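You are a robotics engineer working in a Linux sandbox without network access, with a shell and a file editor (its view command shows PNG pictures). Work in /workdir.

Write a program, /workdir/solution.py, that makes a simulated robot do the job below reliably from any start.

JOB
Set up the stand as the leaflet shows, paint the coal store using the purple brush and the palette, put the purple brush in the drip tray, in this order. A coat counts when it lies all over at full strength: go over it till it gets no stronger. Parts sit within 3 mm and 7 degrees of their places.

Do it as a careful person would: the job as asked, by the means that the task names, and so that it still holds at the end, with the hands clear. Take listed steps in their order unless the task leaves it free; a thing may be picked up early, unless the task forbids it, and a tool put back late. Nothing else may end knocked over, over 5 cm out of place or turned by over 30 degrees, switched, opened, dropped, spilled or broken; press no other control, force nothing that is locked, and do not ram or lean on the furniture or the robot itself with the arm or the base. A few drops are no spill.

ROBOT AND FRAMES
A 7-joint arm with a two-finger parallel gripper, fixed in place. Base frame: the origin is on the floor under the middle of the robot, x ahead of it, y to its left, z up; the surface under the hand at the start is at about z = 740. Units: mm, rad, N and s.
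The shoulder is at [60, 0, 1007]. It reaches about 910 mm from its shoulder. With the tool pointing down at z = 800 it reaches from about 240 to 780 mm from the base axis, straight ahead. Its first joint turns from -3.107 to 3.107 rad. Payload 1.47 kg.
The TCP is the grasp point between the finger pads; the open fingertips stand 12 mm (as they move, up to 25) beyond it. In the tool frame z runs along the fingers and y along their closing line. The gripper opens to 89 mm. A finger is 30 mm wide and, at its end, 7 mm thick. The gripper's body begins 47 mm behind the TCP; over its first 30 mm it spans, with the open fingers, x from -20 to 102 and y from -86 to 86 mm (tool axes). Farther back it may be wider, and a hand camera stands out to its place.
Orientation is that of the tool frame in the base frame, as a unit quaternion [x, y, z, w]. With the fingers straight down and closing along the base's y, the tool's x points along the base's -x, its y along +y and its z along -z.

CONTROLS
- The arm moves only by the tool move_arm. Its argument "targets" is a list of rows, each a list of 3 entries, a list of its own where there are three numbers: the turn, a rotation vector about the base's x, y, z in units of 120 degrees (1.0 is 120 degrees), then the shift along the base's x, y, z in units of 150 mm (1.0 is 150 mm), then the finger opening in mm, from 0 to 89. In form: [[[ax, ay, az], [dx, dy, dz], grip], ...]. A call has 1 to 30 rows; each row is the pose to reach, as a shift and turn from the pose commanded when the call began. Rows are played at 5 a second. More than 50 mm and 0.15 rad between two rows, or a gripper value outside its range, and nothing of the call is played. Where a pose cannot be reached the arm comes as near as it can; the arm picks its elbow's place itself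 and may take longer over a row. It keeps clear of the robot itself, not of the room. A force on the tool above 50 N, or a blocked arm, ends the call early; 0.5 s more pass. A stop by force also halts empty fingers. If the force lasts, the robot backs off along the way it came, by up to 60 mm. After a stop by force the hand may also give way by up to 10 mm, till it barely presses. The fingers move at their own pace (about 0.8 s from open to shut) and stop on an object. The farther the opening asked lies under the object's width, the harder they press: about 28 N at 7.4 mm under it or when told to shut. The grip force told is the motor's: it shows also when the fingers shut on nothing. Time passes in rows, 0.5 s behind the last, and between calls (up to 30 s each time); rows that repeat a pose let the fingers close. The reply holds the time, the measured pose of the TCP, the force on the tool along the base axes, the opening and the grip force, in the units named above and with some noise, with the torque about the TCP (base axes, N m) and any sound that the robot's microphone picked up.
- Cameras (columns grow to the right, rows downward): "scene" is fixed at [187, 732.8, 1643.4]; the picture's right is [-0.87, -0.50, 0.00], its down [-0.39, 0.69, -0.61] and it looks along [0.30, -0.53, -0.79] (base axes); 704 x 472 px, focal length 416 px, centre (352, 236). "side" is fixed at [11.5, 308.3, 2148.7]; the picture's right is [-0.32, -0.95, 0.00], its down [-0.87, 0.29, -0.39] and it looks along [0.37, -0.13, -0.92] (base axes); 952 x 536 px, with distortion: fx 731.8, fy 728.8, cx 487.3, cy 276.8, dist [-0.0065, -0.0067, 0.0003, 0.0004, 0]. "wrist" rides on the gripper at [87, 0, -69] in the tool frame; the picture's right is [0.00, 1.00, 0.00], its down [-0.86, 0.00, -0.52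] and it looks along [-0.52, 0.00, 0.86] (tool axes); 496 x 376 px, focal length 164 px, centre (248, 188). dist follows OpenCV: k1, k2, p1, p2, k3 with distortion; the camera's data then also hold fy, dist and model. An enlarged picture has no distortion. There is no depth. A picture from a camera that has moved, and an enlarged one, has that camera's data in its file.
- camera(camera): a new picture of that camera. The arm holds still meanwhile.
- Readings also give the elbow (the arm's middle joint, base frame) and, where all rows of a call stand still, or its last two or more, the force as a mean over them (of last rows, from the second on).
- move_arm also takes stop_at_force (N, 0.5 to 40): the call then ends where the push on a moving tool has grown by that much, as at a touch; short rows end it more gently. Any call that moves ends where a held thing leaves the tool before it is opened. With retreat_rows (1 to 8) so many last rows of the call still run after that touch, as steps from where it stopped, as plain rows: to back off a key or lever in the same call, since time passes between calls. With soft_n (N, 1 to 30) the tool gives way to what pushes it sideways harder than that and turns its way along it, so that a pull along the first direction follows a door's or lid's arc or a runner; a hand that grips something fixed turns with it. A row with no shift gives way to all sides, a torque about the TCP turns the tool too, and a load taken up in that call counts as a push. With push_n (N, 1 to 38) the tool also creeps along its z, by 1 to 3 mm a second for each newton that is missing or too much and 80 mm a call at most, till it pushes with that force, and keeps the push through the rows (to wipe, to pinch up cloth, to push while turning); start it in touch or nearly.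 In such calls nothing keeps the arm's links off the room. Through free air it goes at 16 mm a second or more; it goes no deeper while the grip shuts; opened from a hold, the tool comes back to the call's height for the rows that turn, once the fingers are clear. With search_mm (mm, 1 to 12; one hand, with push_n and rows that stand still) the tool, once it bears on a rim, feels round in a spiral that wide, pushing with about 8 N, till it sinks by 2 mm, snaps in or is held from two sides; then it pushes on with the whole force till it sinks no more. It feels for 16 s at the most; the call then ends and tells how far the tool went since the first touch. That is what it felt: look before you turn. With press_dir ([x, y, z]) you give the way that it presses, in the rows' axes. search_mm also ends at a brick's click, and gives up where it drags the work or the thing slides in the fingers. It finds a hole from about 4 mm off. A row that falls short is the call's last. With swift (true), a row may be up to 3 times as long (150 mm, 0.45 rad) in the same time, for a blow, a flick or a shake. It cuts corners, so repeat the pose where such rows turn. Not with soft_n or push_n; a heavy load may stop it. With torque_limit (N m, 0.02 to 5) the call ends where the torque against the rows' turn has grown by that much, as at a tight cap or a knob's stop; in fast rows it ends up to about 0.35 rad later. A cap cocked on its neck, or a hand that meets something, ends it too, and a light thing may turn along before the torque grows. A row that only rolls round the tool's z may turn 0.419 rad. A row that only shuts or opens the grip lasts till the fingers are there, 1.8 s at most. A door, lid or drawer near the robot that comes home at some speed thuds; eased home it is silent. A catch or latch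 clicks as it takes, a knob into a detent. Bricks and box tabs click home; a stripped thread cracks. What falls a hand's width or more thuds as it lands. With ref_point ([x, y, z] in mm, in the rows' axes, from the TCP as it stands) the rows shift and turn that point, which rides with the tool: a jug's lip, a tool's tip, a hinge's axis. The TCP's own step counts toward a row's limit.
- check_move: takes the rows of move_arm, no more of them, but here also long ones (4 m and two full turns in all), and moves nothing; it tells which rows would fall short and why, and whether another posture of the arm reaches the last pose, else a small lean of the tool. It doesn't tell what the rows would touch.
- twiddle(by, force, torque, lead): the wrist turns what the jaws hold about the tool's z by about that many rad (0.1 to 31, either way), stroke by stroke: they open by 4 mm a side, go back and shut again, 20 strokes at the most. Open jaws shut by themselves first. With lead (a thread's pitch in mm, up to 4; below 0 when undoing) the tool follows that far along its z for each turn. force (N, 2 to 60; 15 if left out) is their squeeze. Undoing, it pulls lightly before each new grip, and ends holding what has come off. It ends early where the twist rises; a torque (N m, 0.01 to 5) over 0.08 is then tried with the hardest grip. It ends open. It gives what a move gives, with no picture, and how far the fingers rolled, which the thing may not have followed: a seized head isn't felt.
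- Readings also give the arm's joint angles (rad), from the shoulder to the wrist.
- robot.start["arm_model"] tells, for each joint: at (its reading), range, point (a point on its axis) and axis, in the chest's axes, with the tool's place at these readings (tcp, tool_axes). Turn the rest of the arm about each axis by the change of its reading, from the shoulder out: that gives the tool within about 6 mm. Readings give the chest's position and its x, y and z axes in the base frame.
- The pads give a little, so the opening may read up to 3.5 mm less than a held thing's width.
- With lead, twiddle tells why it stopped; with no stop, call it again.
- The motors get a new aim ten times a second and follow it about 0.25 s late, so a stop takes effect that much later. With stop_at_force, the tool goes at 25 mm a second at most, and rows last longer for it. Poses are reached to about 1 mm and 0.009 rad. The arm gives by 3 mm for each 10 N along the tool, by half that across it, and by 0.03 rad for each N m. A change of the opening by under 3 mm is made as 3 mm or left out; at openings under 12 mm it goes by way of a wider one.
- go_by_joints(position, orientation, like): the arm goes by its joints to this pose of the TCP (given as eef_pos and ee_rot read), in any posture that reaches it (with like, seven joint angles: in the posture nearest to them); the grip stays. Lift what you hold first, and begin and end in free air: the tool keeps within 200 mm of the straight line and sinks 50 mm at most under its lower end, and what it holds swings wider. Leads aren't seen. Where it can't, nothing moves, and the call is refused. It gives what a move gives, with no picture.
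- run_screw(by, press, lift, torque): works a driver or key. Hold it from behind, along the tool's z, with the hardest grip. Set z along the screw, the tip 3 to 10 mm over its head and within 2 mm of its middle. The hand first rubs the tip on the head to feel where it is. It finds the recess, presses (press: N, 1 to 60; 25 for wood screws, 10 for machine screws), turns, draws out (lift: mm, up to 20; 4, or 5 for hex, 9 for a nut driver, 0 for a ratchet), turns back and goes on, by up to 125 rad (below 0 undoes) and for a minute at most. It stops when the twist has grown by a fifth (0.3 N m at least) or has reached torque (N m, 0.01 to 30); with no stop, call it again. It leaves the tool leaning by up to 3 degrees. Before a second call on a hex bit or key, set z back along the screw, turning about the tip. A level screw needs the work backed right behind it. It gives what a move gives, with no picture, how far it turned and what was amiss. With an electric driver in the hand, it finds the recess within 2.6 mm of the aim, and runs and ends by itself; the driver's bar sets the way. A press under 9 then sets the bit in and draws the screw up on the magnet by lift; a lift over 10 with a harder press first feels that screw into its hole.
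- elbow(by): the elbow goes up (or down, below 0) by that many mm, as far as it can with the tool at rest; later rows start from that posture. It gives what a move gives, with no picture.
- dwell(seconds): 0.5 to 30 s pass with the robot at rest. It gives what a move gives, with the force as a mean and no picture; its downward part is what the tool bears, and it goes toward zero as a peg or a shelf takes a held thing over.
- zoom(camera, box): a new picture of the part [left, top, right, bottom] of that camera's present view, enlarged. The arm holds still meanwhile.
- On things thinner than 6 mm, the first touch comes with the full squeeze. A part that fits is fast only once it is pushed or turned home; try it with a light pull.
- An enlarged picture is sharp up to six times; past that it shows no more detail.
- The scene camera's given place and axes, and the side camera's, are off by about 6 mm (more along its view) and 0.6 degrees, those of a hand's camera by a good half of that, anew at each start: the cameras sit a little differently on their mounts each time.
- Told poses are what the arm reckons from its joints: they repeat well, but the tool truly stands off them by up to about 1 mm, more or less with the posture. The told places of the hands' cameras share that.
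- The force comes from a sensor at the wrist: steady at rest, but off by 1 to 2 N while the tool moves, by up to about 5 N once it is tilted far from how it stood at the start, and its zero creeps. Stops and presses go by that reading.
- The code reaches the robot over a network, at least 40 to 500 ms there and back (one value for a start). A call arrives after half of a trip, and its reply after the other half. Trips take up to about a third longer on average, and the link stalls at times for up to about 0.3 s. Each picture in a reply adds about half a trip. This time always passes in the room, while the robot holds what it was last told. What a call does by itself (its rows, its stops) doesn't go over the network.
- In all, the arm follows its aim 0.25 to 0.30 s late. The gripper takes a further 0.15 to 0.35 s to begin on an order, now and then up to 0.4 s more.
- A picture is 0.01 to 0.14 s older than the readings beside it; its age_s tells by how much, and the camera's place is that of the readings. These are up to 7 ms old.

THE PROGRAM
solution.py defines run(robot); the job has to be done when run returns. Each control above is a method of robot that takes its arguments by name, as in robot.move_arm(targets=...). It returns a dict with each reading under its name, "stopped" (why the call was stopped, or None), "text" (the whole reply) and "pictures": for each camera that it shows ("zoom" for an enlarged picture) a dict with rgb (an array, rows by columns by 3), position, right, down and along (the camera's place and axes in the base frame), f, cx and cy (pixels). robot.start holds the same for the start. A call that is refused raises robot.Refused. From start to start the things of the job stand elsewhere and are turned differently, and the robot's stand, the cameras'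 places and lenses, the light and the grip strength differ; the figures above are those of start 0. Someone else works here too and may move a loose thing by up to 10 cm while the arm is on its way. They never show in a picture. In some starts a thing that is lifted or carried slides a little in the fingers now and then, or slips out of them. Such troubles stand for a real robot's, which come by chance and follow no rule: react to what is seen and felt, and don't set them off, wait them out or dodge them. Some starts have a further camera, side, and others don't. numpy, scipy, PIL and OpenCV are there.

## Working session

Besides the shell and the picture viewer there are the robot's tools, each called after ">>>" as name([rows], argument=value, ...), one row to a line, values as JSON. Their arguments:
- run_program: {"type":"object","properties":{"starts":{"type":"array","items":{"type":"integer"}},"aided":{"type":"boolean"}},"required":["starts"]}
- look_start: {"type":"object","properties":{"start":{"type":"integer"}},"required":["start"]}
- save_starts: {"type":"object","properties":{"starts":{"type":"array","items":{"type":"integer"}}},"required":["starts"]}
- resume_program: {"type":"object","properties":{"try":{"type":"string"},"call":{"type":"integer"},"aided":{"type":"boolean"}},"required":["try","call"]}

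Start 0 reads:
clock: 0.0
eef_pos: [380.9, 90.5, 1125.6]
ee_rot: [-0.001, 1.0, 0.0, 0.0]
wrist_force: [0.0, 0.0, 0.0]
wrist_torque: [0.0, 0.0, 0.0]
width: 88.7
grasp_force: 0.0
joint angles: [1.244, -0.644, -0.634, 2.009, -0.365, 1.669, -2.466]
elbow: [44.0, -144.0, 1266.9]
chest position: [0.0, 0.0, 1007.0]
chest axes: [[1.0, 0.0004, 0.0], [-0.0004, 1.0, 0.0], [0.0, 0.0, 1.0]]
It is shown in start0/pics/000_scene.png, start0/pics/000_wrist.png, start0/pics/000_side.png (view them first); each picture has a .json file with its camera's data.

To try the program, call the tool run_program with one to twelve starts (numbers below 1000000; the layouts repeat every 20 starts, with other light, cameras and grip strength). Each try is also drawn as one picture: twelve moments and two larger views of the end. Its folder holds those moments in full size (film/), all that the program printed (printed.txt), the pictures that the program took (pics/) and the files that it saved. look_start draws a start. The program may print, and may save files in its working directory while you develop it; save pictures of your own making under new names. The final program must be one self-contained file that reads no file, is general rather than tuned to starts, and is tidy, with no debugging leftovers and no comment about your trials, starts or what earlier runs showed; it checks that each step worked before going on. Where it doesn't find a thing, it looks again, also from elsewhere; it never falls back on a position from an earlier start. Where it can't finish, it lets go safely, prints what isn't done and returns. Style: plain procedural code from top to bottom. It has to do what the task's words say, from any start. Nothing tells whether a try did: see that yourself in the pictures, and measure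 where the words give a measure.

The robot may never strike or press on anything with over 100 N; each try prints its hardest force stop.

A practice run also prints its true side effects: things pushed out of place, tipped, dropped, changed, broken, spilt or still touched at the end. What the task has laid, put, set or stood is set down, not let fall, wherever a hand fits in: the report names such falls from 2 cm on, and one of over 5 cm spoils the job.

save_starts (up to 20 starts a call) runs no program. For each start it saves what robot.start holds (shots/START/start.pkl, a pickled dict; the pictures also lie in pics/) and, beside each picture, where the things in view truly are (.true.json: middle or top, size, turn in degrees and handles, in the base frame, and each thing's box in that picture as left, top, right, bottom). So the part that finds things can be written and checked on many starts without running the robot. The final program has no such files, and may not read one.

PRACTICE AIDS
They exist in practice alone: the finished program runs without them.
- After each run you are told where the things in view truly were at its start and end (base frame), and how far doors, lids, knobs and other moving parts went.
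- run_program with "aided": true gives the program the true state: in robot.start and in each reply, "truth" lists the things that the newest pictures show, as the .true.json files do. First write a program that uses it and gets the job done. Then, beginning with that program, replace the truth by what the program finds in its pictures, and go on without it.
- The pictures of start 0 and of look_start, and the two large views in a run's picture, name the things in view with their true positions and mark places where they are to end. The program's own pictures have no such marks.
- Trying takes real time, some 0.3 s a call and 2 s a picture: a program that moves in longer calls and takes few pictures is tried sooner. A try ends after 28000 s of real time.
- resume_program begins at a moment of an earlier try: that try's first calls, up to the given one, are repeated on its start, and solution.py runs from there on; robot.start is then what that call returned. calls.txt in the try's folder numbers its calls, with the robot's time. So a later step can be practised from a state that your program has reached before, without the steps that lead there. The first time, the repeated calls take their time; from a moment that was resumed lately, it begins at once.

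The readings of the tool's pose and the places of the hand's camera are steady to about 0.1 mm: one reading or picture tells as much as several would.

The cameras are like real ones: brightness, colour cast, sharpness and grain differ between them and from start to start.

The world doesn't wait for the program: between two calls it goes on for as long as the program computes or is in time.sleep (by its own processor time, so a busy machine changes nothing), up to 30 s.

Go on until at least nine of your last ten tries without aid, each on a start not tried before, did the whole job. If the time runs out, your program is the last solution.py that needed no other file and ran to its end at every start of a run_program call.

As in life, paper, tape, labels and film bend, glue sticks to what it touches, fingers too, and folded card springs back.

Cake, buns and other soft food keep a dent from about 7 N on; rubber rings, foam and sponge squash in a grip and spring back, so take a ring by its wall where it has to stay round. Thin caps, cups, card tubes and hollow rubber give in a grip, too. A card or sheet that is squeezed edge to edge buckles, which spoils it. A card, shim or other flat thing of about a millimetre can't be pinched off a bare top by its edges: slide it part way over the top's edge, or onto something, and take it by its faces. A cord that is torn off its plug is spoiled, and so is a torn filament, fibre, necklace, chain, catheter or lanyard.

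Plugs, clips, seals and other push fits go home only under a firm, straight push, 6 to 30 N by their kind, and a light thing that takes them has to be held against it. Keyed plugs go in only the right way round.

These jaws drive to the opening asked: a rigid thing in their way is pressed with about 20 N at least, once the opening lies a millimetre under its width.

```bash
cd /workdir; ls -laR . | head -50; cat start0/pics/*.json; nproc; free -g
```

```text
.:
total 16
drwxr-xr-x  4 agent agent 4096 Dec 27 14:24 .
drwxr-xr-x 22 root  root  4096 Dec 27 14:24 ..
drwxr-xr-x  2 agent agent 4096 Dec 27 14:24 pics
drwxr-xr-x  3 agent agent 4096 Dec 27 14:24 start0

./pics:
total 8
drwxr-xr-x 2 agent agent 4096 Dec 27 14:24 .
drwxr-xr-x 4 agent agent 4096 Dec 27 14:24 ..

./start0:
total 12
drwxr-xr-x 3 agent agent 4096 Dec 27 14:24 .
drwxr-xr-x 4 agent agent 4096 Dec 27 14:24 ..
drwxr-xr-x 2 agent agent 4096 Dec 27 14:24 pics

./start0/pics:
total 1488
drwxr-xr-x 2 agent agent   4096 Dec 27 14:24 .
drwxr-xr-x 3 agent agent   4096 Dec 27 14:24 ..
-rw-r--r-- 1 agent agent    197 Jan  1  1970 000_scene.json
-rw-r--r-- 1 agent agent 522070 Jan  1  1970 000_scene.png
-rw-r--r-- 1 agent agent    274 Jan  1  1970 000_side.json
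-rw-r--r-- 1 agent agent 695982 Jan  1  1970 000_side.png
-rw-r--r-- 1 agent agent    191 Jan  1  1970 000_wrist.json
-rw-r--r-- 1 agent agent 282577 Jan  1  1970 000_wrist.png
{"position": [187.0, 732.8, 1643.4], "right": [-0.8678, -0.4969, 0.0], "down": [-0.3948, 0.6896, -0.6071], "along": [0.3016, -0.5268, -0.7946], "f": 415.8, "cx": 352.0, "cy": 236.0, "age_s": 0.047}{"position": [11.5, 308.3, 2148.7], "right": [-0.3183, -0.948, 0.0], "down": [-0.8717, 0.2927, -0.3931], "along": [0.3726, -0.1251, -0.9195], "f": 731.8, "cx": 487.3, "cy": 276.8, "fy": 728.8, "dist": [-0.0065, -0.0067, 0.0003, 0.0004, 0], "model": "radial", "age_s": 0.029}{"position": [294.9, 90.4, 1195.1], "right": [-0.0017, 1.0, 0.0008], "down": [0.8564, 0.001, 0.5163], "along": [0.5163, 0.0015, -0.8564], "f": 164.0, "cx": 248.0, "cy": 188.0, "age_s": 0.028}2
               total        used        free      shared  buff/cache   available
Mem:               3           0           3           0           0           3
Swap:              0           0           0
```

View /workdir/start0/pics/000_scene.png

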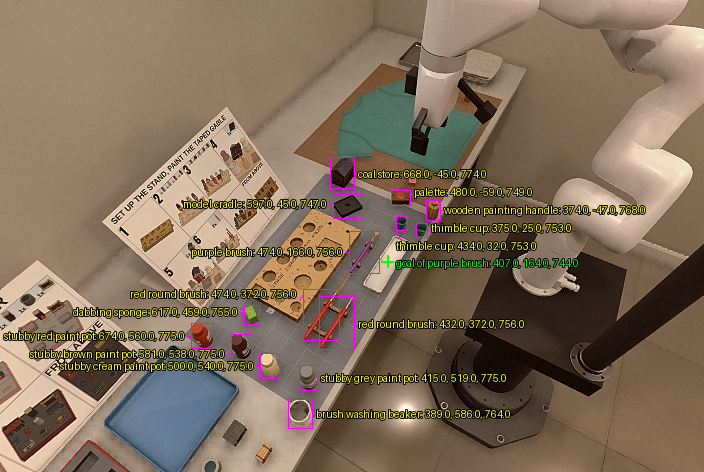

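View /workdir/start0/pics/000_wrist.png

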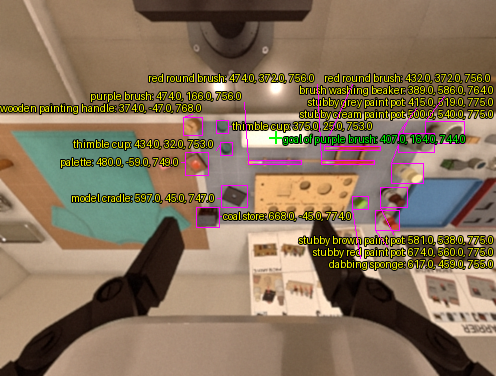

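View /workdir/start0/pics/000_side.png

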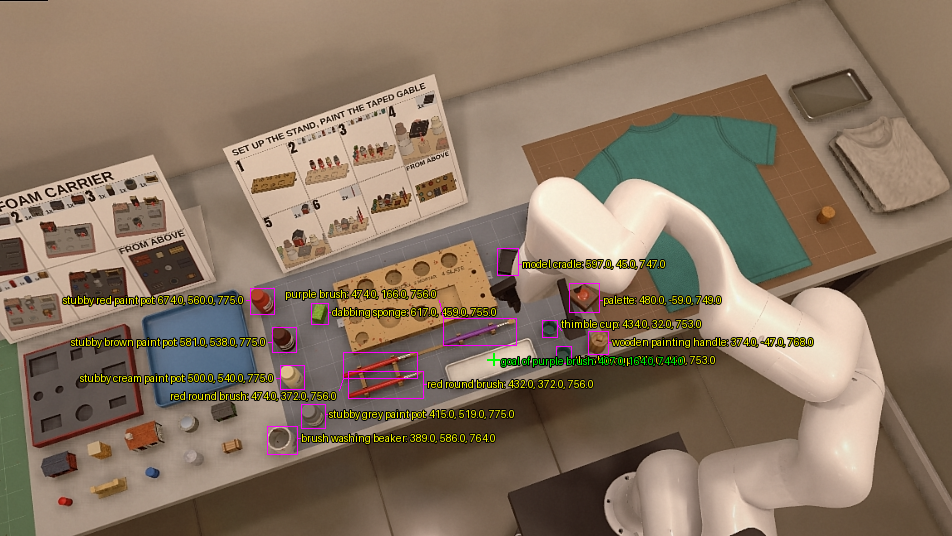

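>>> save_starts(starts=[0,1,2,3,4,5,6,7,8,9,10,11,12,13,14,15,16,17,18,19])

```text
shots/0: start.pkl, pics/000_scene.true.json, pics/000_wrist.true.json, pics/000_side.true.json
shots/1: start.pkl, pics/000_scene.true.json, pics/000_wrist.true.json, pics/000_side.true.json
shots/2: start.pkl, pics/000_scene.true.json, pics/000_wrist.true.json, pics/000_side.true.json
shots/3: start.pkl, pics/000_scene.true.json, pics/000_wrist.true.json, pics/000_side.true.json
shots/4: start.pkl, pics/000_scene.true.json, pics/000_wrist.true.json, pics/000_side.true.json
shots/5: start.pkl, pics/000_scene.true.json, pics/000_wrist.true.json, pics/000_side.true.json
shots/6: start.pkl, pics/000_scene.true.json, pics/000_wrist.true.json, pics/000_side.true.json
shots/7: start.pkl, pics/000_scene.true.json, pics/000_wrist.true.json, pics/000_side.true.json
shots/8: start.pkl, pics/000_scene.true.json, pics/000_wrist.true.json, pics/000_side.true.json
shots/9: start.pkl, pics/000_scene.true.json, pics/000_wrist.true.json, pics/000_side.true.json
shots/10: start.pkl, pics/000_scene.true.json, pics/000_wrist.true.json, pics/000_side.true.json
shots/11: start.pkl, pics/000_scene.true.json, pics/000_wrist.true.json, pics/000_side.true.json
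shots/12: start.pkl, pics/000_scene.true.json, pics/000_wrist.true.json, pics/000_side.true.json
shots/13: start.pkl, pics/000_scene.true.json, pics/000_wrist.true.json, pics/000_side.true.json
shots/14: start.pkl, pics/000_scene.true.json, pics/000_wrist.true.json, pics/000_side.true.json
shots/15: start.pkl, pics/000_scene.true.json, pics/000_wrist.true.json, pics/000_side.true.json
shots/16: start.pkl, pics/000_scene.true.json, pics/000_wrist.true.json, pics/000_side.true.json
shots/17: start.pkl, pics/000_scene.true.json, pics/000_wrist.true.json, pics/000_side.true.json
shots/18: start.pkl, pics/000_scene.true.json, pics/000_wrist.true.json, pics/000_side.true.json
shots/19: start.pkl, pics/000_scene.true.json, pics/000_wrist.true.json, pics/000_side.true.json
```

```bash
cd /workdir; ls -R shots | head -40; cat shots/0/pics/*scene*.true.json; python3 -c "import cv2, scipy, numpy, sys; print(cv2.__version__, scipy.__version__, numpy.__version__, sys.version)"; pip list 2>/dev/null
```

```text
shots:
0
1
10
11
12
13
14
15
16
17
18
19
2
3
4
5
6
7
8
9

shots/0:
pics
start.pkl

shots/0/pics:
000_scene.json
000_scene.png
000_scene.true.json
000_side.json
000_side.png
000_side.true.json
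000_wrist.json
000_wrist.png
000_wrist.true.json

shots/1:
pics
start.pkl
{"time_s": 0.0, "things": [{"name": "stubby brown paint pot", "centre": [581.0, 538.0, 775.0], "size": [34.0, 34.0, 70.0], "yaw": 29.0, "tilt": 0, "foot_top_z": [740.0, 810.0], "box": [231, 334, 251, 359]}, {"name": "stubby red paint pot", "centre": [674.0, 560.0, 775.0], "size": [34.0, 34.0, 70.0], "yaw": 60.0, "tilt": 0, "foot_top_z": [740.0, 810.0], "box": [191, 323, 213, 348]}, {"name": "stubby cream paint pot", "centre": [500.0, 540.0, 775.0], "size": [34.0, 34.0, 70.0], "yaw": 64.0, "tilt": 0, "foot_top_z": [740.0, 810.0], "box": [260, 353, 279, 378]}, {"name": "stubby grey paint pot", "centre": [415.0, 519.0, 775.0], "size": [34.0, 34.0, 70.0], "yaw": -157.0, "tilt": 0, "foot_top_z": [740.0, 810.0], "box": [299, 365, 317, 390]}, {"name": "thimble cup", "centre": [434.0, 32.0, 753.0], "size": [30.0, 29.0, 26.0], "yaw": -80.0, "tilt": 0, "foot_top_z": [740.0, 766.0], "box": [396, 216, 407, 230]}, {"name": "thimble cup", "centre": [375.0, 25.0, 753.0], "size": [30.0, 29.0, 26.0], "yaw": 15.0, "tilt": 0, "foot_top_z": [740.0, 766.0], "box": [416, 223, 427, 237]}, {"name": "brush washing beaker", "centre": [389.0, 586.0, 764.0], "size": [44.0, 44.0, 48.0], "yaw": -92.0, "tilt": 0, "foot_top_z": [740.0, 788.0], "box": [288, 399, 312, 428]}, {"name": "dabbing sponge", "centre": [617.0, 459.0, 755.0], "size": [20.0, 32.0, 30.0], "yaw": -121.0, "tilt": 0, "foot_top_z": [740.0, 770.0], "box": [244, 305, 259, 324]}, {"name": "wooden painting handle", "centre": [374.0, -47.0, 768.0], "size": [34.0, 34.0, 57.0], "yaw": -36.0, "tilt": 0, "foot_top_z": [740.0, 797.0], "box": [426, 200, 440, 220]}, {"name": "model cradle", "centre": [597.0, 45.0, 747.0], "size": [54.0, 68.0, 14.0], "yaw": 151.0, "tilt": 0,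 "foot_top_z": [740.0, 754.0], "box": [333, 194, 363, 218]}, {"name": "coal store", "centre": [668.0, -45.0, 774.0], "size": [49.0, 60.0, 69.0], "yaw": 0.0, "tilt": 0, "foot_top_z": [740.0, 809.0], "box": [330, 157, 354, 188]}, {"name": "palette", "centre": [480.0, -59.0, 749.0], "size": [42.0, 52.0, 18.0], "yaw": -62.0, "tilt": 0, "foot_top_z": [740.0, 758.0], "box": [391, 190, 410, 205]}, {"name": "red round brush", "centre": [432.0, 372.0, 756.0], "size": [10.0, 10.0, 150.0], "yaw": 1.0, "tilt": 90, "foot_top_z": [750.0, 763.0], "box": [319, 296, 354, 349]}, {"name": "red round brush", "centre": [474.0, 372.0, 756.0], "size": [10.0, 10.0, 150.0], "yaw": 1.0, "tilt": 90, "foot_top_z": [750.0, 763.0], "box": [303, 289, 339, 340]}, {"name": "purple brush", "centre": [474.0, 166.0, 756.0], "size": [10.0, 10.0, 150.0], "yaw": 1.0, "tilt": 90, "foot_top_z": [750.0, 763.0], "box": [349, 231, 379, 273]}, {"name": "drip tray", "top": [407.0, 164.0, 744.0], "size": [172.0, 42.0], "yaw": -90.0}]}4.12.0 1.16.1 2.3.5 3.13.15 (main, Aug  5 2026, 12:25:43) [GCC 15.3.0]
```

```bash
cd /workdir; cat > /tmp/a.py <<'E'
import json,pickle
for s in range(20):
    d=pickle.load(open(f'shots/{s}/start.pkl','rb'))
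    if s==0:
        print(d.keys()); print({k:v for k,v in d.items() if k!='pictures'})
        print({k:(v if k!='rgb' else v.shape) for k,v in d['pictures']['side'].items()})
    print('==',s,d['eef_pos'],d['ee_rot'],[(k,p['rgb'].shape,p['position'],p['f']) for k,p in d['pictures'].items()])
    seen=set()
    for c in ['scene','side','wrist']:
        try: t=json.load(open(f'shots/{s}/pics/000_{c}.true.json'))
        except: continue
        for o in t['things']:
            k=(o['name'],tuple(o.get('centre',o.get('top'))))
            if k in seen: continue
            seen.add(k)
            print('   ',o['name'],o.get('centre',o.get('top')),o['size'],o['yaw'],o.get('tilt'))
E
python3 /tmp/a.py > /tmp/a.txt; head -120 /tmp/a.txt
```

```text
dict_keys(['stopped', 'text', 'clock', 'eef_pos', 'ee_rot', 'wrist_force', 'wrist_torque', 'width', 'grasp_force', 'joint angles', 'elbow', 'chest position', 'chest axes', 'pictures', 'arm_model'])
{'stopped': None, 'text': 'clock: 0.0\neef_pos: [380.9, 90.5, 1125.6]\nee_rot: [-0.001, 1.0, 0.0, 0.0]\nwrist_force: [0.0, 0.0, 0.0]\nwrist_torque: [0.0, 0.0, 0.0]\nwidth: 88.7\ngrasp_force: 0.0\njoint angles: [1.244, -0.644, -0.634, 2.009, -0.365, 1.669, -2.466]\nelbow: [44.0, -144.0, 1266.9]\nchest position: [0.0, 0.0, 1007.0]\nchest axes: [[1.0, 0.0004, 0.0], [-0.0004, 1.0, 0.0], [0.0, 0.0, 1.0]]', 'clock': 0.0, 'eef_pos': [380.9, 90.5, 1125.6], 'ee_rot': [-0.001, 1.0, 0.0, 0.0], 'wrist_force': [0.0, 0.0, 0.0], 'wrist_torque': [0.0, 0.0, 0.0], 'width': 88.7, 'grasp_force': 0.0, 'joint angles': [1.244, -0.644, -0.634, 2.009, -0.365, 1.669, -2.466], 'elbow': [44.0, -144.0, 1266.9], 'chest position': [0.0, 0.0, 1007.0], 'chest axes': [[1.0, 0.0004, 0.0], [-0.0004, 1.0, 0.0], [0.0, 0.0, 1.0]], 'arm_model': {'at': [1.24494, -0.6435, -0.63355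, 2.0094, -0.3653, 1.66906, -2.46615], 'range': [[-3.05433, 3.05433], [-2.02458, 2.05949], [-3.05433, 3.05433], [-0.05236, 3.15905], [-3.05433, 3.05433], [-1.65806, 3.10669], [-3.05433, 3.05433]], 'point': [[60.0, 0.0, 0.0], [60.0, 0.0, 0.0], [3.7, -166.5, 234.4], [44.0, -144.4, 259.8], [321.6, 42.9, 365.4], [321.6, 42.9, 365.4], [380.9, 90.4, 268.4]], 'axis': [[0.0, 0.0, 1.0], [-0.9474, 0.3202, 0.0], [-0.1921, -0.5684, 0.8001], [-0.6119, 0.7067, 0.3551], [0.7762, 0.6228, 0.098], [-0.6258, 0.78, -0.0004], [0.0002, -0.0003, -1.0]], 'slides': [False, False, False, False, False, False, False], 'tcp': [380.9, 90.4, 118.6], 'tool_axes': [[-1.0, -0.0008, -0.0002], [-0.0008, 1.0, -0.0003], [0.0002, -0.0003, -1.0]]}}
{'position': array([  11.5,  308.3, 2148.7]), 'right': array([-0.3183, -0.948 ,  0.    ]), 'down': array([-0.8717,  0.2927, -0.3931]), 'along': array([ 0.3726, -0.1251, -0.9195]), 'f': 731.8, 'cx': 487.3, 'cy': 276.8, 'fy': 728.8, 'dist': array([-0.0065, -0.0067,  0.0003,  0.0004,  0.    ]), 'model': 'radial', 'age_s': 0.029, 'rgb': (536, 952, 3)}
== 0 [380.9, 90.5, 1125.6] [-0.001, 1.0, 0.0, 0.0] [('scene', (472, 704, 3), array([ 187. ,  732.8, 1643.4]), 415.8), ('wrist', (376, 496, 3), array([ 294.9,   90.4, 1195.1]), 164.0), ('side', (536, 952, 3), array([  11.5,  308.3, 2148.7]), 731.8)]
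    stubby brown paint pot [581.0, 538.0, 775.0] [34.0, 34.0, 70.0] 29.0 0
    stubby red paint pot [674.0, 560.0, 775.0] [34.0, 34.0, 70.0] 60.0 0
    stubby cream paint pot [500.0, 540.0, 775.0] [34.0, 34.0, 70.0] 64.0 0
    stubby grey paint pot [415.0, 519.0, 775.0] [34.0, 34.0, 70.0] -157.0 0
    thimble cup [434.0, 32.0, 753.0] [30.0, 29.0, 26.0] -80.0 0
    thimble cup [375.0, 25.0, 753.0] [30.0, 29.0, 26.0] 15.0 0
    brush washing beaker [389.0, 586.0, 764.0] [44.0, 44.0, 48.0] -92.0 0
    dabbing sponge [617.0, 459.0, 755.0] [20.0, 32.0, 30.0] -121.0 0
    wooden painting handle [374.0, -47.0, 768.0] [34.0, 34.0, 57.0] -36.0 0
    model cradle [597.0, 45.0, 747.0] [54.0, 68.0, 14.0] 151.0 0
    coal store [668.0, -45.0, 774.0] [49.0, 60.0, 69.0] 0.0 0
    palette [480.0, -59.0, 749.0] [42.0, 52.0, 18.0] -62.0 0
    red round brush [432.0, 372.0, 756.0] [10.0, 10.0, 150.0] 1.0 90
    red round brush [474.0, 372.0, 756.0] [10.0, 10.0, 150.0] 1.0 90
    purple brush [474.0, 166.0, 756.0] [10.0, 10.0, 150.0] 1.0 90
    drip tray [407.0, 164.0, 744.0] [172.0, 42.0] -90.0 None
== 1 [371.6, -123.4, 1102.0] [0.0, 1.0, 0.0, 0.0] [('scene', (472, 704, 3), array([ 616.2, -646.3, 1349.1]), 648.4), ('wrist', (376, 496, 3), array([ 285.3, -123.6, 1171.4]), 164.0), ('side', (536, 952, 3), array([ 385.5,  -32.8, 1787.8]), 731.8)]
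    stubby brown paint pot [650.0, 268.0, 775.0] [34.0, 34.0, 70.0] -124.0 0
    stubby red paint pot [284.0, 281.0, 775.0] [34.0, 34.0, 70.0] 112.0 0
    stubby cream paint pot [319.0, 144.0, 775.0] [34.0, 34.0, 70.0] -90.0 0
    stubby grey paint pot [384.0, 419.0, 775.0] [34.0, 34.0, 70.0] -91.0 0
    thimble cup [647.0, -29.0, 753.0] [30.0, 29.0, 26.0] -117.0 0
    thimble cup [761.0, 19.0, 753.0] [30.0, 29.0, 26.0] -8.0 0
    brush washing beaker [365.0, 330.0, 764.0] [44.0, 44.0, 48.0] 171.0 0
    dabbing sponge [243.0, 229.0, 755.0] [20.0, 32.0, 30.0] -38.0 0
    wooden painting handle [645.0, 51.0, 768.0] [34.0, 34.0, 57.0] 129.0 0
    model cradle [838.0, 165.0, 747.0] [54.0, 68.0, 14.0] 163.0 0
    coal store [700.0, -71.0, 774.0] [49.0, 60.0, 69.0] -141.0 0
    palette [728.0, 88.0, 749.0] [42.0, 52.0, 18.0] 170.0 0
    red round brush [361.0, 180.0, 756.0] [10.0, 10.0, 150.0] 46.0 90
    red round brush [390.0, 209.0, 756.0] [10.0, 10.0, 150.0] 46.0 90
    purple brush [536.0, 64.0, 756.0] [10.0, 10.0, 150.0] 46.0 90
    drip tray [506.0, 8.0, 744.0] [172.0, 42.0] -43.0 None
== 2 [390.9, 20.1, 1159.8] [0.0, 1.0, 0.0, 0.001] [('scene', (472, 704, 3), array([-302.3,  594.2, 1555.1]), 524.4), ('wrist', (376, 496, 3), array([ 304.8,   19.4, 1227.7]), 164.0), ('side', (536, 952, 3), array([ 124.7,  227.7, 1854.7]), 539.2)]
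    stubby brown paint pot [81.0, 481.0, 775.0] [34.0, 34.0, 70.0] 65.0 0
    stubby red paint pot [46.0, 420.0, 775.0] [34.0, 34.0, 70.0] -116.0 0
    stubby cream paint pot [207.0, 517.0, 775.0] [34.0, 34.0, 70.0] 138.0 0
    stubby grey paint pot [356.0, 568.0, 775.0] [34.0, 34.0, 70.0] 35.0 0
    thimble cup [463.0, 82.0, 753.0] [30.0, 29.0, 26.0] -43.0 0
    thimble cup [488.0, -12.0, 753.0] [30.0, 29.0, 26.0] -146.0 0
    brush washing beaker [159.0, 442.0, 764.0] [44.0, 44.0, 48.0] 148.0 0
    dabbing sponge [306.0, 647.0, 755.0] [20.0, 32.0, 30.0] 4.0 0
    wooden painting handle [507.0, 162.0, 768.0] [34.0, 34.0, 57.0] -33.0 0
    model cradle [630.0, 193.0, 747.0] [54.0, 68.0, 14.0] 38.0 0
    coal store [752.0, 287.0, 774.0] [49.0, 60.0, 69.0] -127.0 0
    palette [539.0, 93.0, 749.0] [42.0, 52.0, 18.0] -63.0 0
    red round brush [219.0, 321.0, 756.0] [10.0, 10.0, 150.0] 46.0 90
    red round brush [249.0, 351.0, 756.0] [10.0, 10.0, 150.0] 46.0 90
    purple brush [395.0, 205.0, 756.0] [10.0, 10.0, 150.0] 46.0 90
    drip tray [340.0, 173.0, 744.0] [172.0, 42.0] -40.0 None
== 3 [364.3, 78.6, 1090.1] [0.0, 1.0, -0.001, -0.001] [('scene', (472, 704, 3), array([-647.3,  716.4, 1525.4]), 648.4), ('wrist', (376, 496, 3), array([ 278.4,   79.1, 1159.6]), 164.0), ('side', (536, 952, 3), array([ 496.3,   18.7, 1783.2]), 458.5)]
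    stubby brown paint pot [168.0, 593.0, 775.0] [34.0, 34.0, 70.0] -88.0 0
    stubby red paint pot [277.0, 342.0, 775.0] [34.0, 34.0, 70.0] 70.0 0
    stubby cream paint pot [233.0, 538.0, 775.0] [34.0, 34.0, 70.0] 135.0 0
    stubby grey paint pot [150.0, 490.0, 775.0] [34.0, 34.0, 70.0] 137.0 0
    thimble cup [531.0, 148.0, 753.0] [30.0, 29.0, 26.0] -62.0 0
    thimble cup [650.0, 326.0, 753.0] [30.0, 29.0, 26.0] 27.0 0
    brush washing beaker [334.0, 624.0, 764.0] [44.0, 44.0, 48.0] -27.0 0
    dabbing sponge [379.0, 702.0, 755.0] [20.0, 32.0, 30.0] 177.0 0
    wooden painting handle [643.0, 171.0, 768.0] [34.0, 34.0, 57.0] 139.0 0
    model cradle [586.0, 257.0, 747.0] [54.0, 68.0, 14.0] -152.0 0
    coal store [710.0, 247.0, 774.0] [49.0, 60.0, 69.0] -25.0 0
    palette [573.0, 100.0, 749.0] [42.0, 52.0, 18.0] -69.0 0
    red round brush [290.0, 392.0, 756.0] [10.0, 10.0, 150.0] 46.0 90
    red round brush [320.0, 422.0, 756.0] [10.0, 10.0, 150.0] 46.0 90
    purple brush [465.0, 276.0, 756.0] [10.0, 10.0, 150.0] 46.0 90
    drip tray [413.0, 239.0, 744.0] [172.0, 42.0] -45.0 None
== 4 [390.5, 24.4, 1117.4] [-0.001, 1.0, 0.0, 0.0] [('scene', (472, 704, 3), array([-420.9,  286.3, 1823.8]), 648.4), ('wrist', (376, 496, 3), array([ 303.4,   24.8, 1186.8]), 164.0), ('side', (536, 952, 3), array([ 433.8,   83.4, 1775.4]), 488.7)]
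    stubby brown paint pot [471.0, 637.0, 775.0] [34.0, 34.0, 70.0] -86.0 0
    stubby red paint pot [193.0, 477.0, 775.0] [34.0, 34.0, 70.0] 67.0 0
    stubby cream paint pot [350.0, 581.0, 775.0] [34.0, 34.0, 70.0] -139.0 0
    stubby grey paint pot [223.0, 414.0, 775.0] [34.0, 34.0, 70.0] 114.0 0
    thimble cup [574.0, 134.0, 753.0] [30.0, 29.0, 26.0] 20.0 0
    thimble cup [559.0, 17.0, 753.0] [30.0, 29.0, 26.0] 162.0 0
    brush washing beaker [317.0, 500.0, 764.0] [44.0, 44.0, 48.0] -38.0 0
    dabbing sponge [130.0, 511.0, 755.0] [20.0, 32.0, 30.0] -46.0 0
    wooden painting handle [742.0, 213.0, 768.0] [34.0, 34.0, 57.0] 22.0 0
    model cradle [696.0, 132.0, 747.0] [54.0, 68.0, 14.0] 139.0 0
    coal store [650.0, 236.0, 774.0] [49.0, 60.0, 69.0] -76.0 0
    palette [621.0, 53.0, 749.0] [42.0, 52.0, 18.0] -45.0 0
    red round brush [290.0, 321.0, 756.0] [10.0, 10.0, 150.0] 46.0 90
    red round brush [320.0, 351.0, 756.0] [10.0, 10.0, 150.0] 46.0 90
    purple brush [465.0, 205.0, 756.0] [10.0, 10.0, 150.0] 46.0 90
    drip tray [464.0, 119.0, 744.0] [172.0, 42.0] -52.0 None
== 5 [327.8, 196.8, 1152.0] [-0.001, 1.0, -0.001, 0.0] [('scene', (472, 704, 3), array([ 862.9, -476.1, 1438.7]), 567.8), ('wrist', (376, 496, 3), array([ 241.5,  196.2, 1221.6]), 164.0), ('side', (536, 952, 3), array([ 501.8,  -36.6, 1812.7]), 680.6)]
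    stubby brown paint pot [359.0, 264.0, 775.0] [34.0, 34.0, 70.0] -32.0 0
    stubby red paint pot [605.0, 473.0, 775.0] [34.0, 34.0, 70.0] 86.0 0
    stubby cream paint pot [418.0, 550.0, 775.0] [34.0, 34.0, 70.0] -34.0 0
    stubby grey paint pot [319.0, 379.0, 775.0] [34.0, 34.0, 70.0] -21.0 0
    thimble cup [665.0, 107.0, 753.0] [30.0, 29.0, 26.0] -17.0 0
    thimble cup [887.0, 69.0, 753.0] [30.0, 29.0, 26.0] 114.0 0
    brush washing beaker [334.0, 473.0, 764.0] [44.0, 44.0, 48.0] -27.0 0
    dabbing sponge [401.0, 432.0, 755.0] [20.0, 32.0, 30.0] 157.0 0
    wooden painting handle [635.0, 407.0, 768.0] [34.0, 34.0, 57.0] 13.0 0
    model cradle [723.0, 168.0, 747.0] [54.0, 68.0, 14.0] -121.0 0
    coal store [633.0, -8.0, 774.0] [49.0, 60.0, 69.0] -134.0 0
    palette [748.0, 41.0, 749.0] [42.0, 52.0, 18.0] -156.0 0
    red round brush [396.0, 286.0, 756.0] [10.0, 10.0, 150.0] 46.0 90
    red round brush [426.0, 315.0, 756.0] [10.0, 10.0, 150.0] 46.0 90
    purple brush [571.0, 170.0, 756.0] [10.0, 10.0, 150.0] 46.0 90
    drip tray [542.0, 111.0, 744.0] [172.0, 42.0] -49.0 None
== 6 [394.5, 342.9, 1155.3] [0.0, 1.0, 0.0, 0.0] [('scene', (472, 704, 3), array([-159.5,  451.1, 1596. ]), 516.8), ('wrist', (376, 496, 3), array([ 307.3,  343. , 1225. ]), 164.0), ('side', (536, 952, 3), array([ 423.2,  -61.5, 1783.7]), 579.4)]
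    stubby brown paint pot [195.0, 406.0, 775.0] [34.0, 34.0, 70.0] -95.0 0
    stubby red paint pot [596.0, 333.0, 775.0] [34.0, 34.0, 70.0] 61.0 0
    stubby cream paint pot [117.0, 407.0, 775.0] [34.0, 34.0, 70.0] -135.0 0
    stubby grey paint pot [451.0, 536.0, 775.0] [34.0, 34.0, 70.0] 16.0 0
    thimble cup [280.0, 198.0, 753.0] [30.0, 29.0, 26.0] 80.0 0
    thimble cup [606.0, 131.0, 753.0] [30.0, 29.0, 26.0] 73.0 0
    brush washing beaker [271.0, 454.0, 764.0] [44.0, 44.0, 48.0] 136.0 0
    dabbing sponge [397.0, 504.0, 755.0] [20.0, 32.0, 30.0] -171.0 0
    wooden painting handle [520.0, 7.0, 768.0] [34.0, 34.0, 57.0] -70.0 0
    model cradle [712.0, 112.0, 747.0] [54.0, 68.0, 14.0] 46.0 0
    coal store [675.0, 224.0, 774.0] [49.0, 60.0, 69.0] -28.0 0
    palette [584.0, -30.0, 749.0] [42.0, 52.0, 18.0] 81.0 0
    red round brush [290.0, 250.0, 756.0] [10.0, 10.0, 150.0] 46.0 90
    red round brush [320.0, 280.0, 756.0] [10.0, 10.0, 150.0] 46.0 90
```

```bash
cd /workdir; cat > /tmp/m.py <<'E'
import cv2,numpy as np
for cam in ['scene','side']:
  for k in range(0,20,6):
    ims=[]
    for s in range(k,min(k+6,20)):
        im=cv2.imread(f'shots/{s}/pics/000_{cam}.png')
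        im=cv2.resize(im,(800,520),interpolation=cv2.INTER_AREA)
        cv2.putText(im,str(s),(10,30),0,1,(0,255,0),2)
        ims.append(im)
    while len(ims)<6: ims.append(ims[0]*0)
    cv2.imwrite(f'/tmp/m_{cam}_{k}.png',np.vstack([np.hstack(ims[i:i+2]) for i in (0,2,4)]))
E
python3 /tmp/m.py
```

```text
(no output)
```

View /tmp/m_side_0.png

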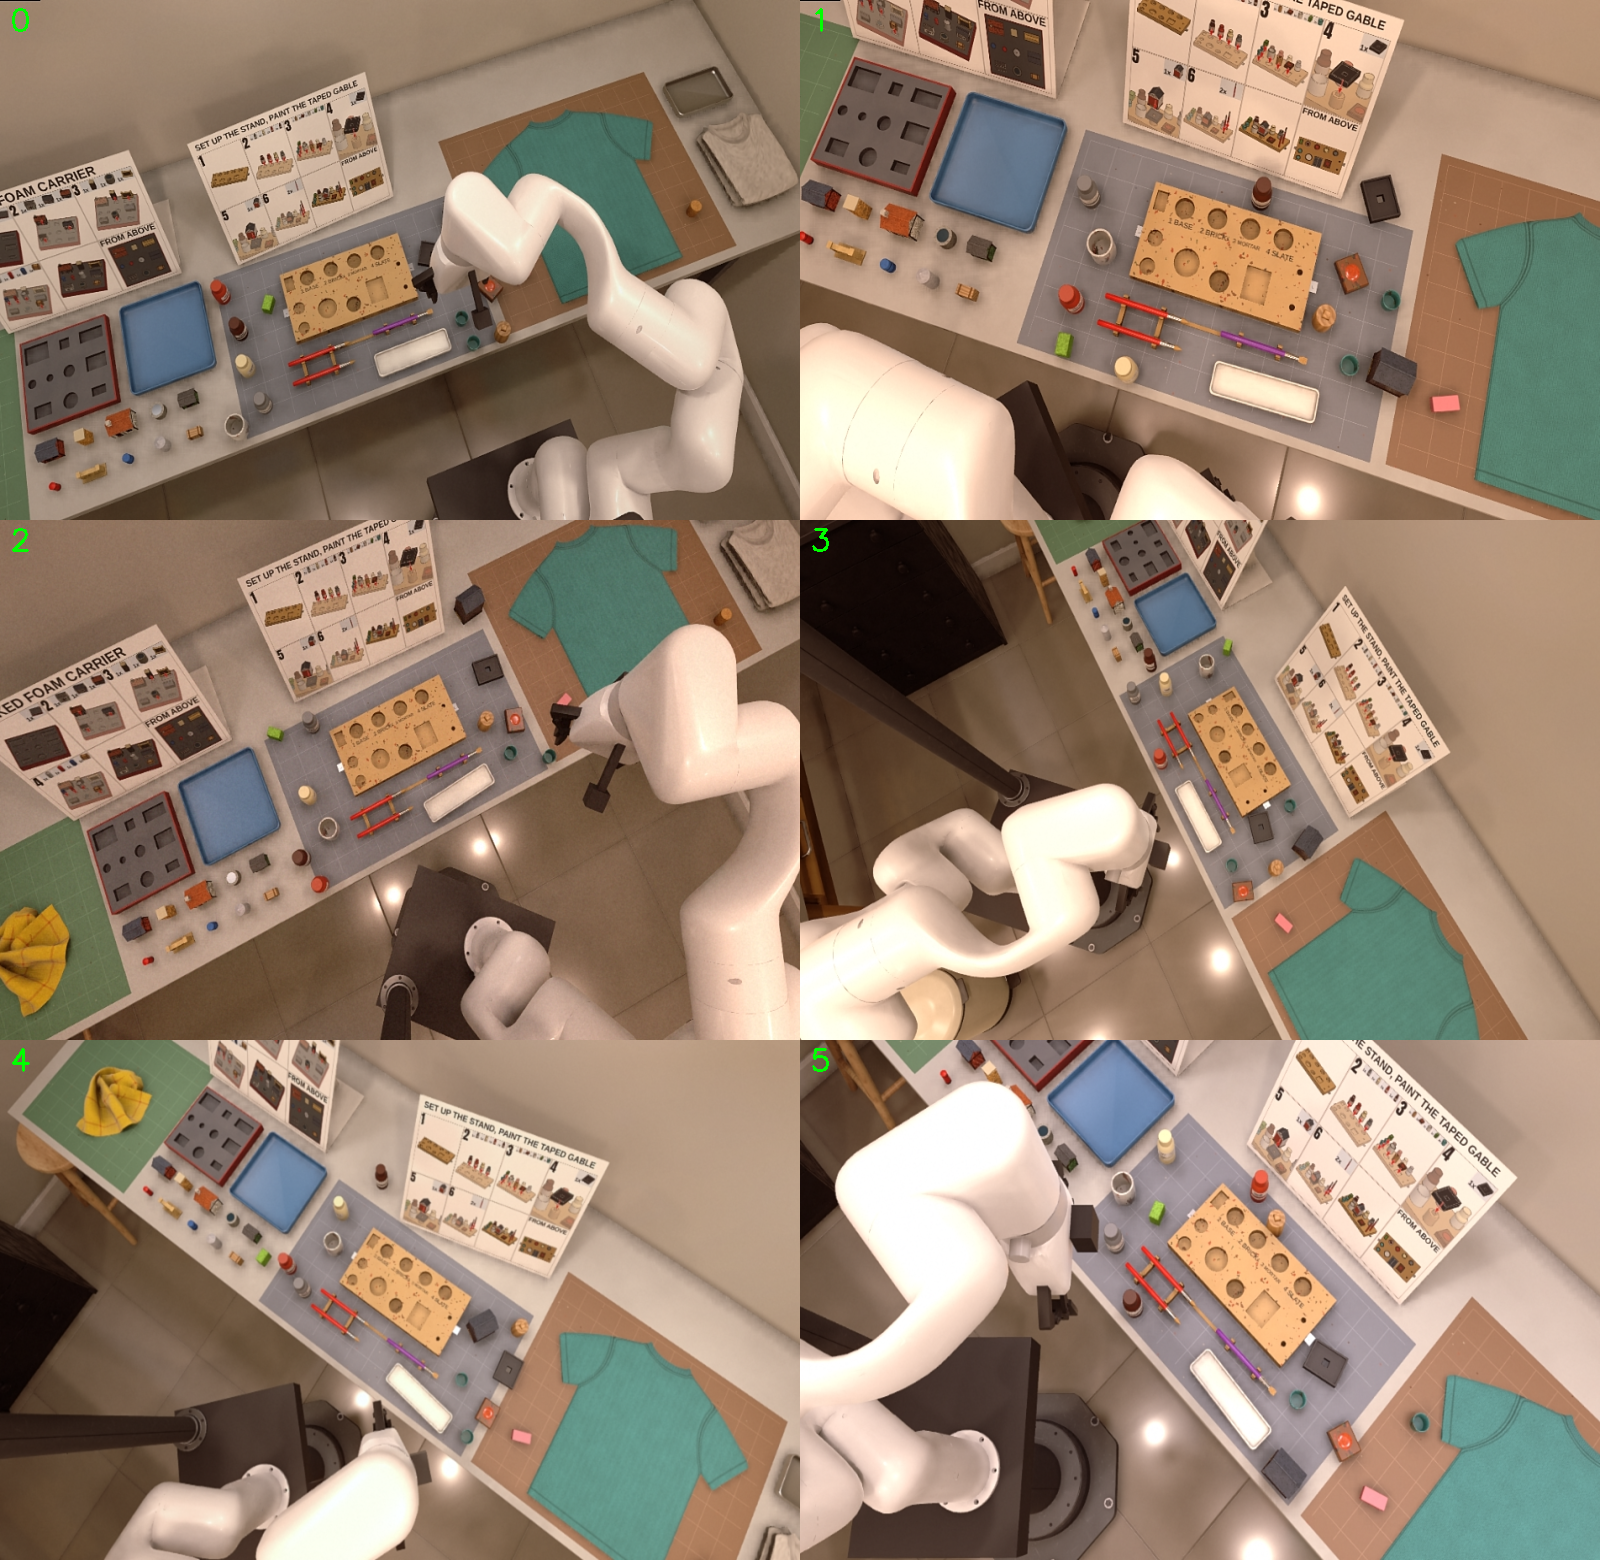

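View /tmp/m_side_6.png

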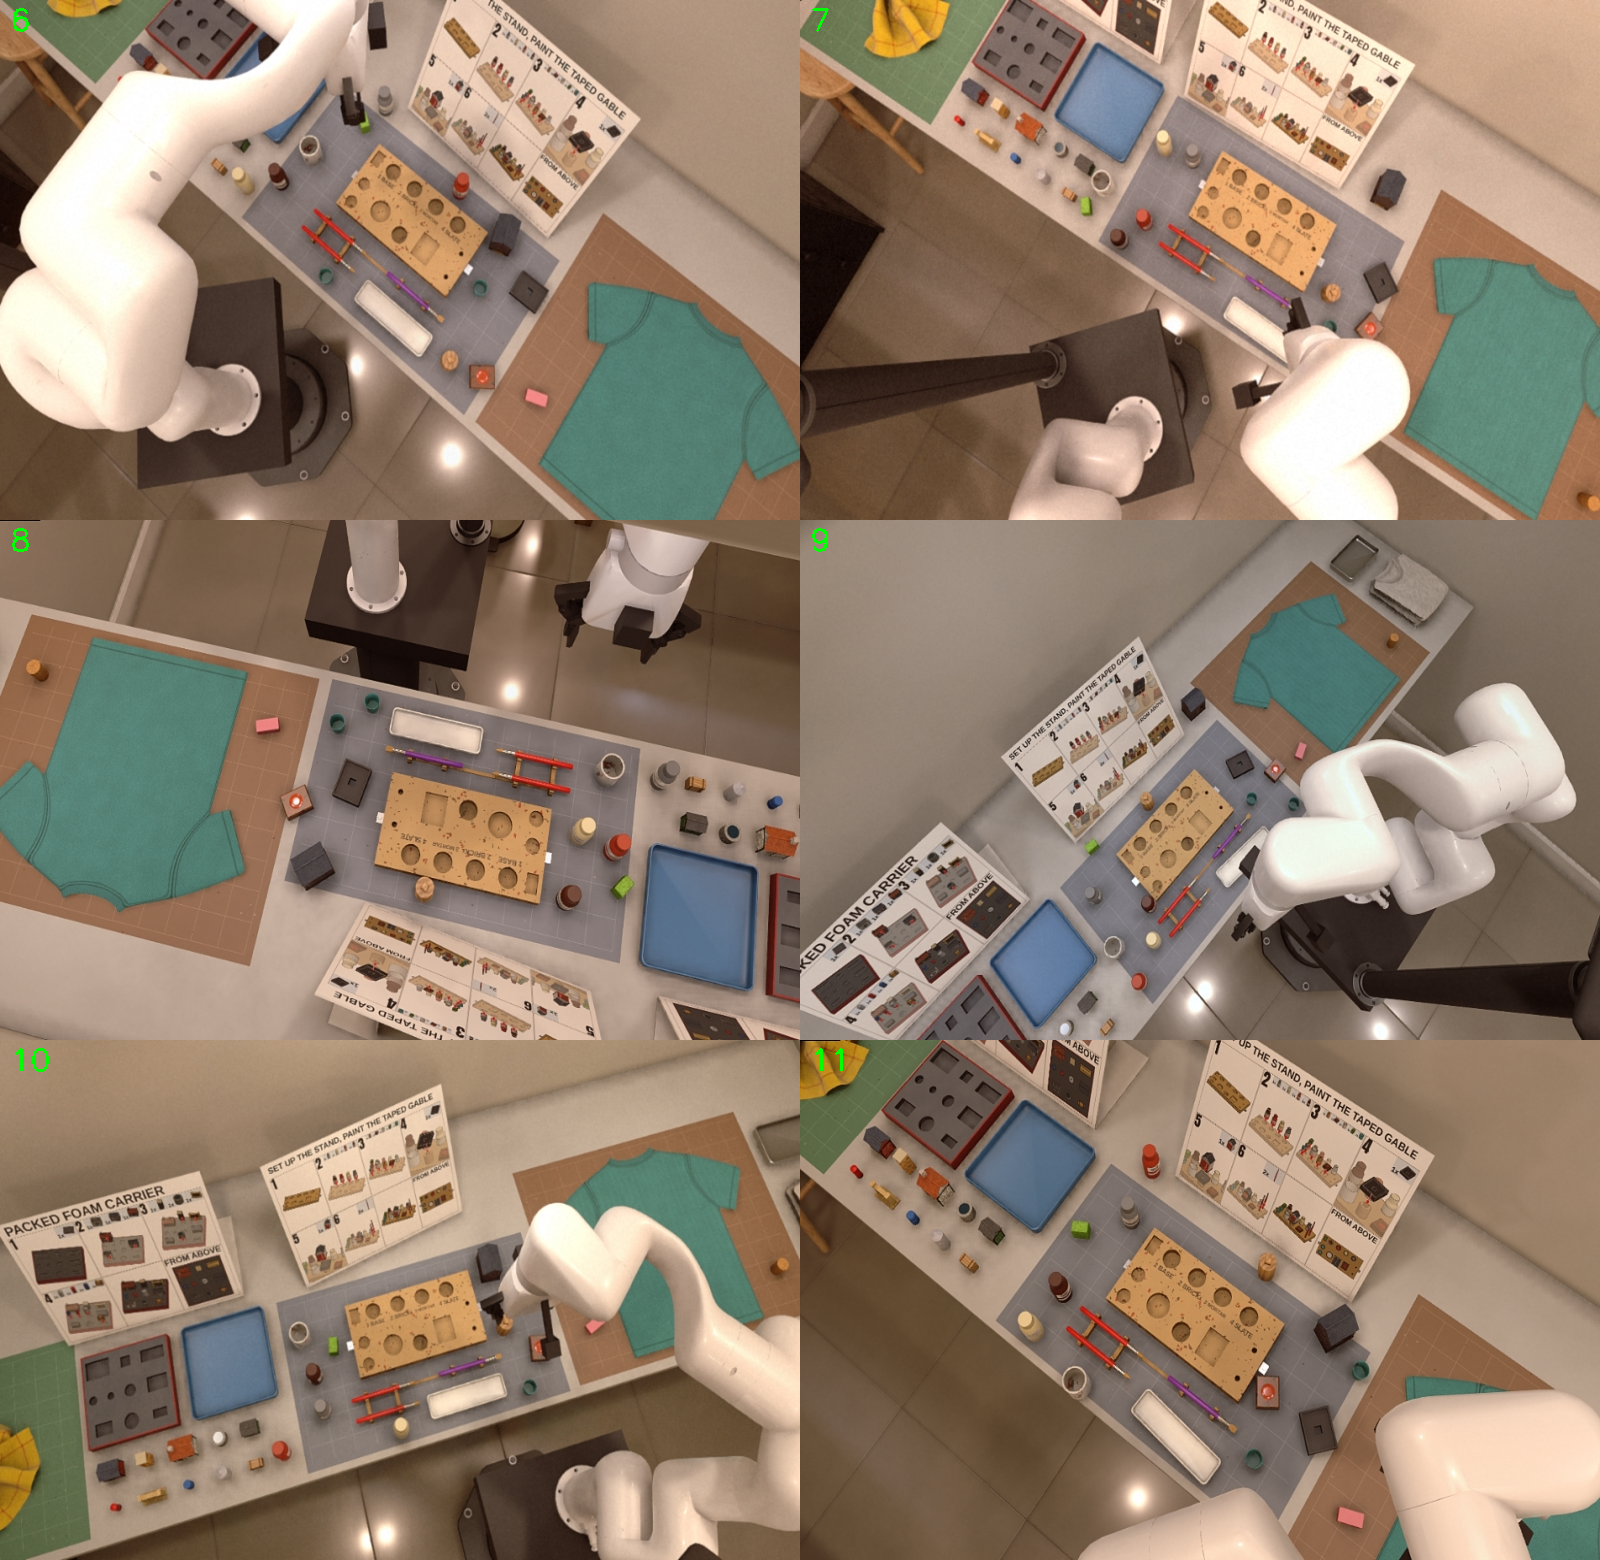

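```bash
cd /workdir; cat > solution.py <<'E'
import numpy as np, cv2
def run(robot):
    for i,(cam,box) in enumerate([('side',[215,60,475,280]),('side',[220,130,300,210]),('side',[280,110,380,200]),('side',[335,100,415,180]),('side',[380,80,460,160]),('side',[250,190,340,270]),('side',[300,175,380,250]),('side',[350,160,430,235]),('side',[395,145,475,215]),('side',[320,230,520,370])]):
        r=robot.zoom(camera=cam,box=box)
        p=r['pictures']['zoom']
        print(i,p['rgb'].shape,{k:v for k,v in p.items() if k!='rgb'}, r['clock'])
    print(r['text'])
E
sed -n 120,400p /tmp/a.txt | grep -E "==|purple|drip"
```

```text
    purple brush [465.0, 134.0, 756.0] [10.0, 10.0, 150.0] 46.0 90
    drip tray [414.0, 102.0, 744.0] [172.0, 42.0] -45.0 None
== 7 [384.4, 56.7, 1130.5] [0.0, 1.0, -0.001, 0.0] [('scene', (472, 704, 3), array([-589.6,  546.2, 1698.8]), 648.4), ('wrist', (376, 496, 3), array([ 298.3,   57.3, 1199.9]), 164.0), ('side', (536, 952, 3), array([ 256.9,  123.2, 1816.4]), 552.3)]
    purple brush [430.0, 170.0, 756.0] [10.0, 10.0, 150.0] 46.0 90
    drip tray [385.0, 112.0, 744.0] [172.0, 42.0] -47.0 None
== 8 [329.3, 390.3, 1162.0] [-0.001, 1.0, 0.0, 0.0] [('scene', (472, 704, 3), array([  43.5, 1001.4, 1972.1]), 599.3), ('wrist', (376, 496, 3), array([ 242.2,  390.4, 1231.5]), 164.0), ('side', (536, 952, 3), array([ 768.1,  218.1, 1871.3]), 731.8)]
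    purple brush [374.0, 166.0, 756.0] [10.0, 10.0, 150.0] 1.0 90
    drip tray [320.0, 179.0, 744.0] [172.0, 42.0] -90.0 None
== 9 [206.8, 294.4, 1157.9] [0.0, 1.0, 0.0, 0.0] [('scene', (472, 704, 3), array([ 106.9, 1184.7, 1768.7]), 648.4), ('wrist', (376, 496, 3), array([ 120. ,  294.1, 1227.2]), 164.0), ('side', (536, 952, 3), array([ 201.7,  442. , 1877.5]), 499.0)]
    purple brush [374.0, 166.0, 756.0] [10.0, 10.0, 150.0] 1.0 90
    drip tray [314.0, 175.0, 744.0] [172.0, 42.0] -96.0 None
== 10 [363.2, 106.5, 1105.8] [0.0, 1.0, -0.001, -0.001] [('scene', (472, 704, 3), array([  82.4,  738.2, 1609.3]), 446.0), ('wrist', (376, 496, 3), array([ 276.3,  105.8, 1175.3]), 164.0), ('side', (536, 952, 3), array([  85.3,  389.9, 2119.5]), 720.0)]
    purple brush [374.0, 166.0, 756.0] [10.0, 10.0, 150.0] 1.0 90
    drip tray [317.0, 190.0, 744.0] [172.0, 42.0] -90.0 None
== 11 [388.7, -39.3, 1161.9] [0.001, 1.0, 0.0, -0.001] [('scene', (472, 704, 3), array([ -78.6,  991.3, 1948.3]), 648.4), ('wrist', (376, 496, 3), array([ 302.3,  -38.7, 1231.3]), 164.0), ('side', (536, 952, 3), array([ 201.5,  121.8, 1865.5]), 731.8)]
    purple brush [374.0, 266.0, 756.0] [10.0, 10.0, 150.0] 1.0 90
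    drip tray [306.0, 277.0, 744.0] [172.0, 42.0] -96.0 None
== 12 [375.9, 118.2, 1141.2] [0.0, 1.0, 0.0, 0.0] [('scene', (472, 704, 3), array([ 126.3,  757.6, 1615.9]), 534.3), ('wrist', (376, 496, 3), array([ 288.3,  118.1, 1210.5]), 164.0), ('side', (536, 952, 3), array([ -92.2,  302.2, 2075.5]), 727.6)]
    purple brush [374.0, 166.0, 756.0] [10.0, 10.0, 150.0] 1.0 90
    drip tray [290.0, 189.0, 744.0] [172.0, 42.0] -94.0 None
== 13 [393.6, 316.1, 1183.7] [0.0, 1.0, 0.001, 0.001] [('scene', (472, 704, 3), array([1019.3, -610.5, 1785.6]), 648.4), ('wrist', (376, 496, 3), array([ 306.3,  315.7, 1253.1]), 164.0), ('side', (536, 952, 3), array([ 508.4, -157.9, 1833.8]), 444.9)]
    purple brush [501.0, 170.0, 756.0] [10.0, 10.0, 150.0] 46.0 90
    drip tray [487.0, 111.0, 744.0] [172.0, 42.0] -47.0 None
== 14 [390.7, 14.8, 1135.3] [0.001, 1.0, 0.002, 0.0] [('scene', (472, 704, 3), array([ 375.7,  950.1, 1442.9]), 499.2), ('wrist', (376, 496, 3), array([ 304. ,   14.1, 1204.5]), 164.0), ('side', (536, 952, 3), array([  15.7,  301.1, 2147.9]), 722.2)]
    purple brush [474.0, 166.0, 756.0] [10.0, 10.0, 150.0] 1.0 90
    drip tray [402.0, 191.0, 744.0] [172.0, 42.0] -93.0 None
== 15 [263.6, 379.9, 1184.3] [-0.002, 1.0, 0.0, 0.0] [('scene', (472, 704, 3), array([ 577.7, -369.6, 1552.3]), 495.2), ('wrist', (376, 496, 3), array([ 177.3,  379.8, 1254. ]), 164.0), ('side', (536, 952, 3), array([ 535.5, -121.8, 2119.6]), 731.8)]
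    purple brush [607.0, 205.0, 756.0] [10.0, 10.0, 150.0] 46.0 90
    drip tray [541.0, 168.0, 744.0] [172.0, 42.0] -47.0 None
== 16 [368.9, -9.7, 1131.6] [0.0, 1.0, 0.0, 0.0] [('scene', (472, 704, 3), array([-214.2, 1292.7, 1709.3]), 648.4), ('wrist', (376, 496, 3), array([ 281.8,  -10. , 1201. ]), 164.0), ('side', (536, 952, 3), array([ 176.3,  409.4, 1892.1]), 603.5)]
    purple brush [324.0, 316.0, 756.0] [10.0, 10.0, 150.0] 1.0 90
    drip tray [267.0, 334.0, 744.0] [172.0, 42.0] -84.0 None
== 17 [378.3, 235.7, 1183.4] [-0.001, 1.0, 0.0, 0.0] [('scene', (472, 704, 3), array([ -26. ,  807.6, 1784.5]), 648.4), ('wrist', (376, 496, 3), array([ 291.2,  235.6, 1252.8]), 164.0), ('side', (536, 952, 3), array([ 145.6, -278. , 1814.8]), 645.8)]
    purple brush [374.0, -134.0, 756.0] [10.0, 10.0, 150.0] 1.0 90
    drip tray [315.0, -121.0, 744.0] [172.0, 42.0] -90.0 None
== 18 [163.8, 359.9, 1167.2] [0.0, 1.0, 0.0, 0.0] [('scene', (472, 704, 3), array([ 555.2, -657.3, 1826.6]), 648.4), ('wrist', (376, 496, 3), array([  77. ,  360.7, 1236.6]), 164.0), ('side', (536, 952, 3), array([ 497. ,  122.4, 1856.6]), 587.9)]
    purple brush [430.0, 170.0, 756.0] [10.0, 10.0, 150.0] 46.0 90
    drip tray [389.0, 138.0, 744.0] [172.0, 42.0] -43.0 None
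== 19 [377.4, -40.3, 1178.6] [0.0, 1.0, 0.0, -0.001] [('scene', (472, 704, 3), array([ 438.2, -541.6, 1387.2]), 607.3), ('wrist', (376, 496, 3), array([ 290.7,  -40. , 1248.1]), 164.0), ('side', (536, 952, 3), array([ 106.6,  237.2, 1769.8]), 651.7)]
    purple brush [501.0, 170.0, 756.0] [10.0, 10.0, 150.0] 46.0 90
    drip tray [480.0, 104.0, 744.0] [172.0, 42.0] -51.0 None
```

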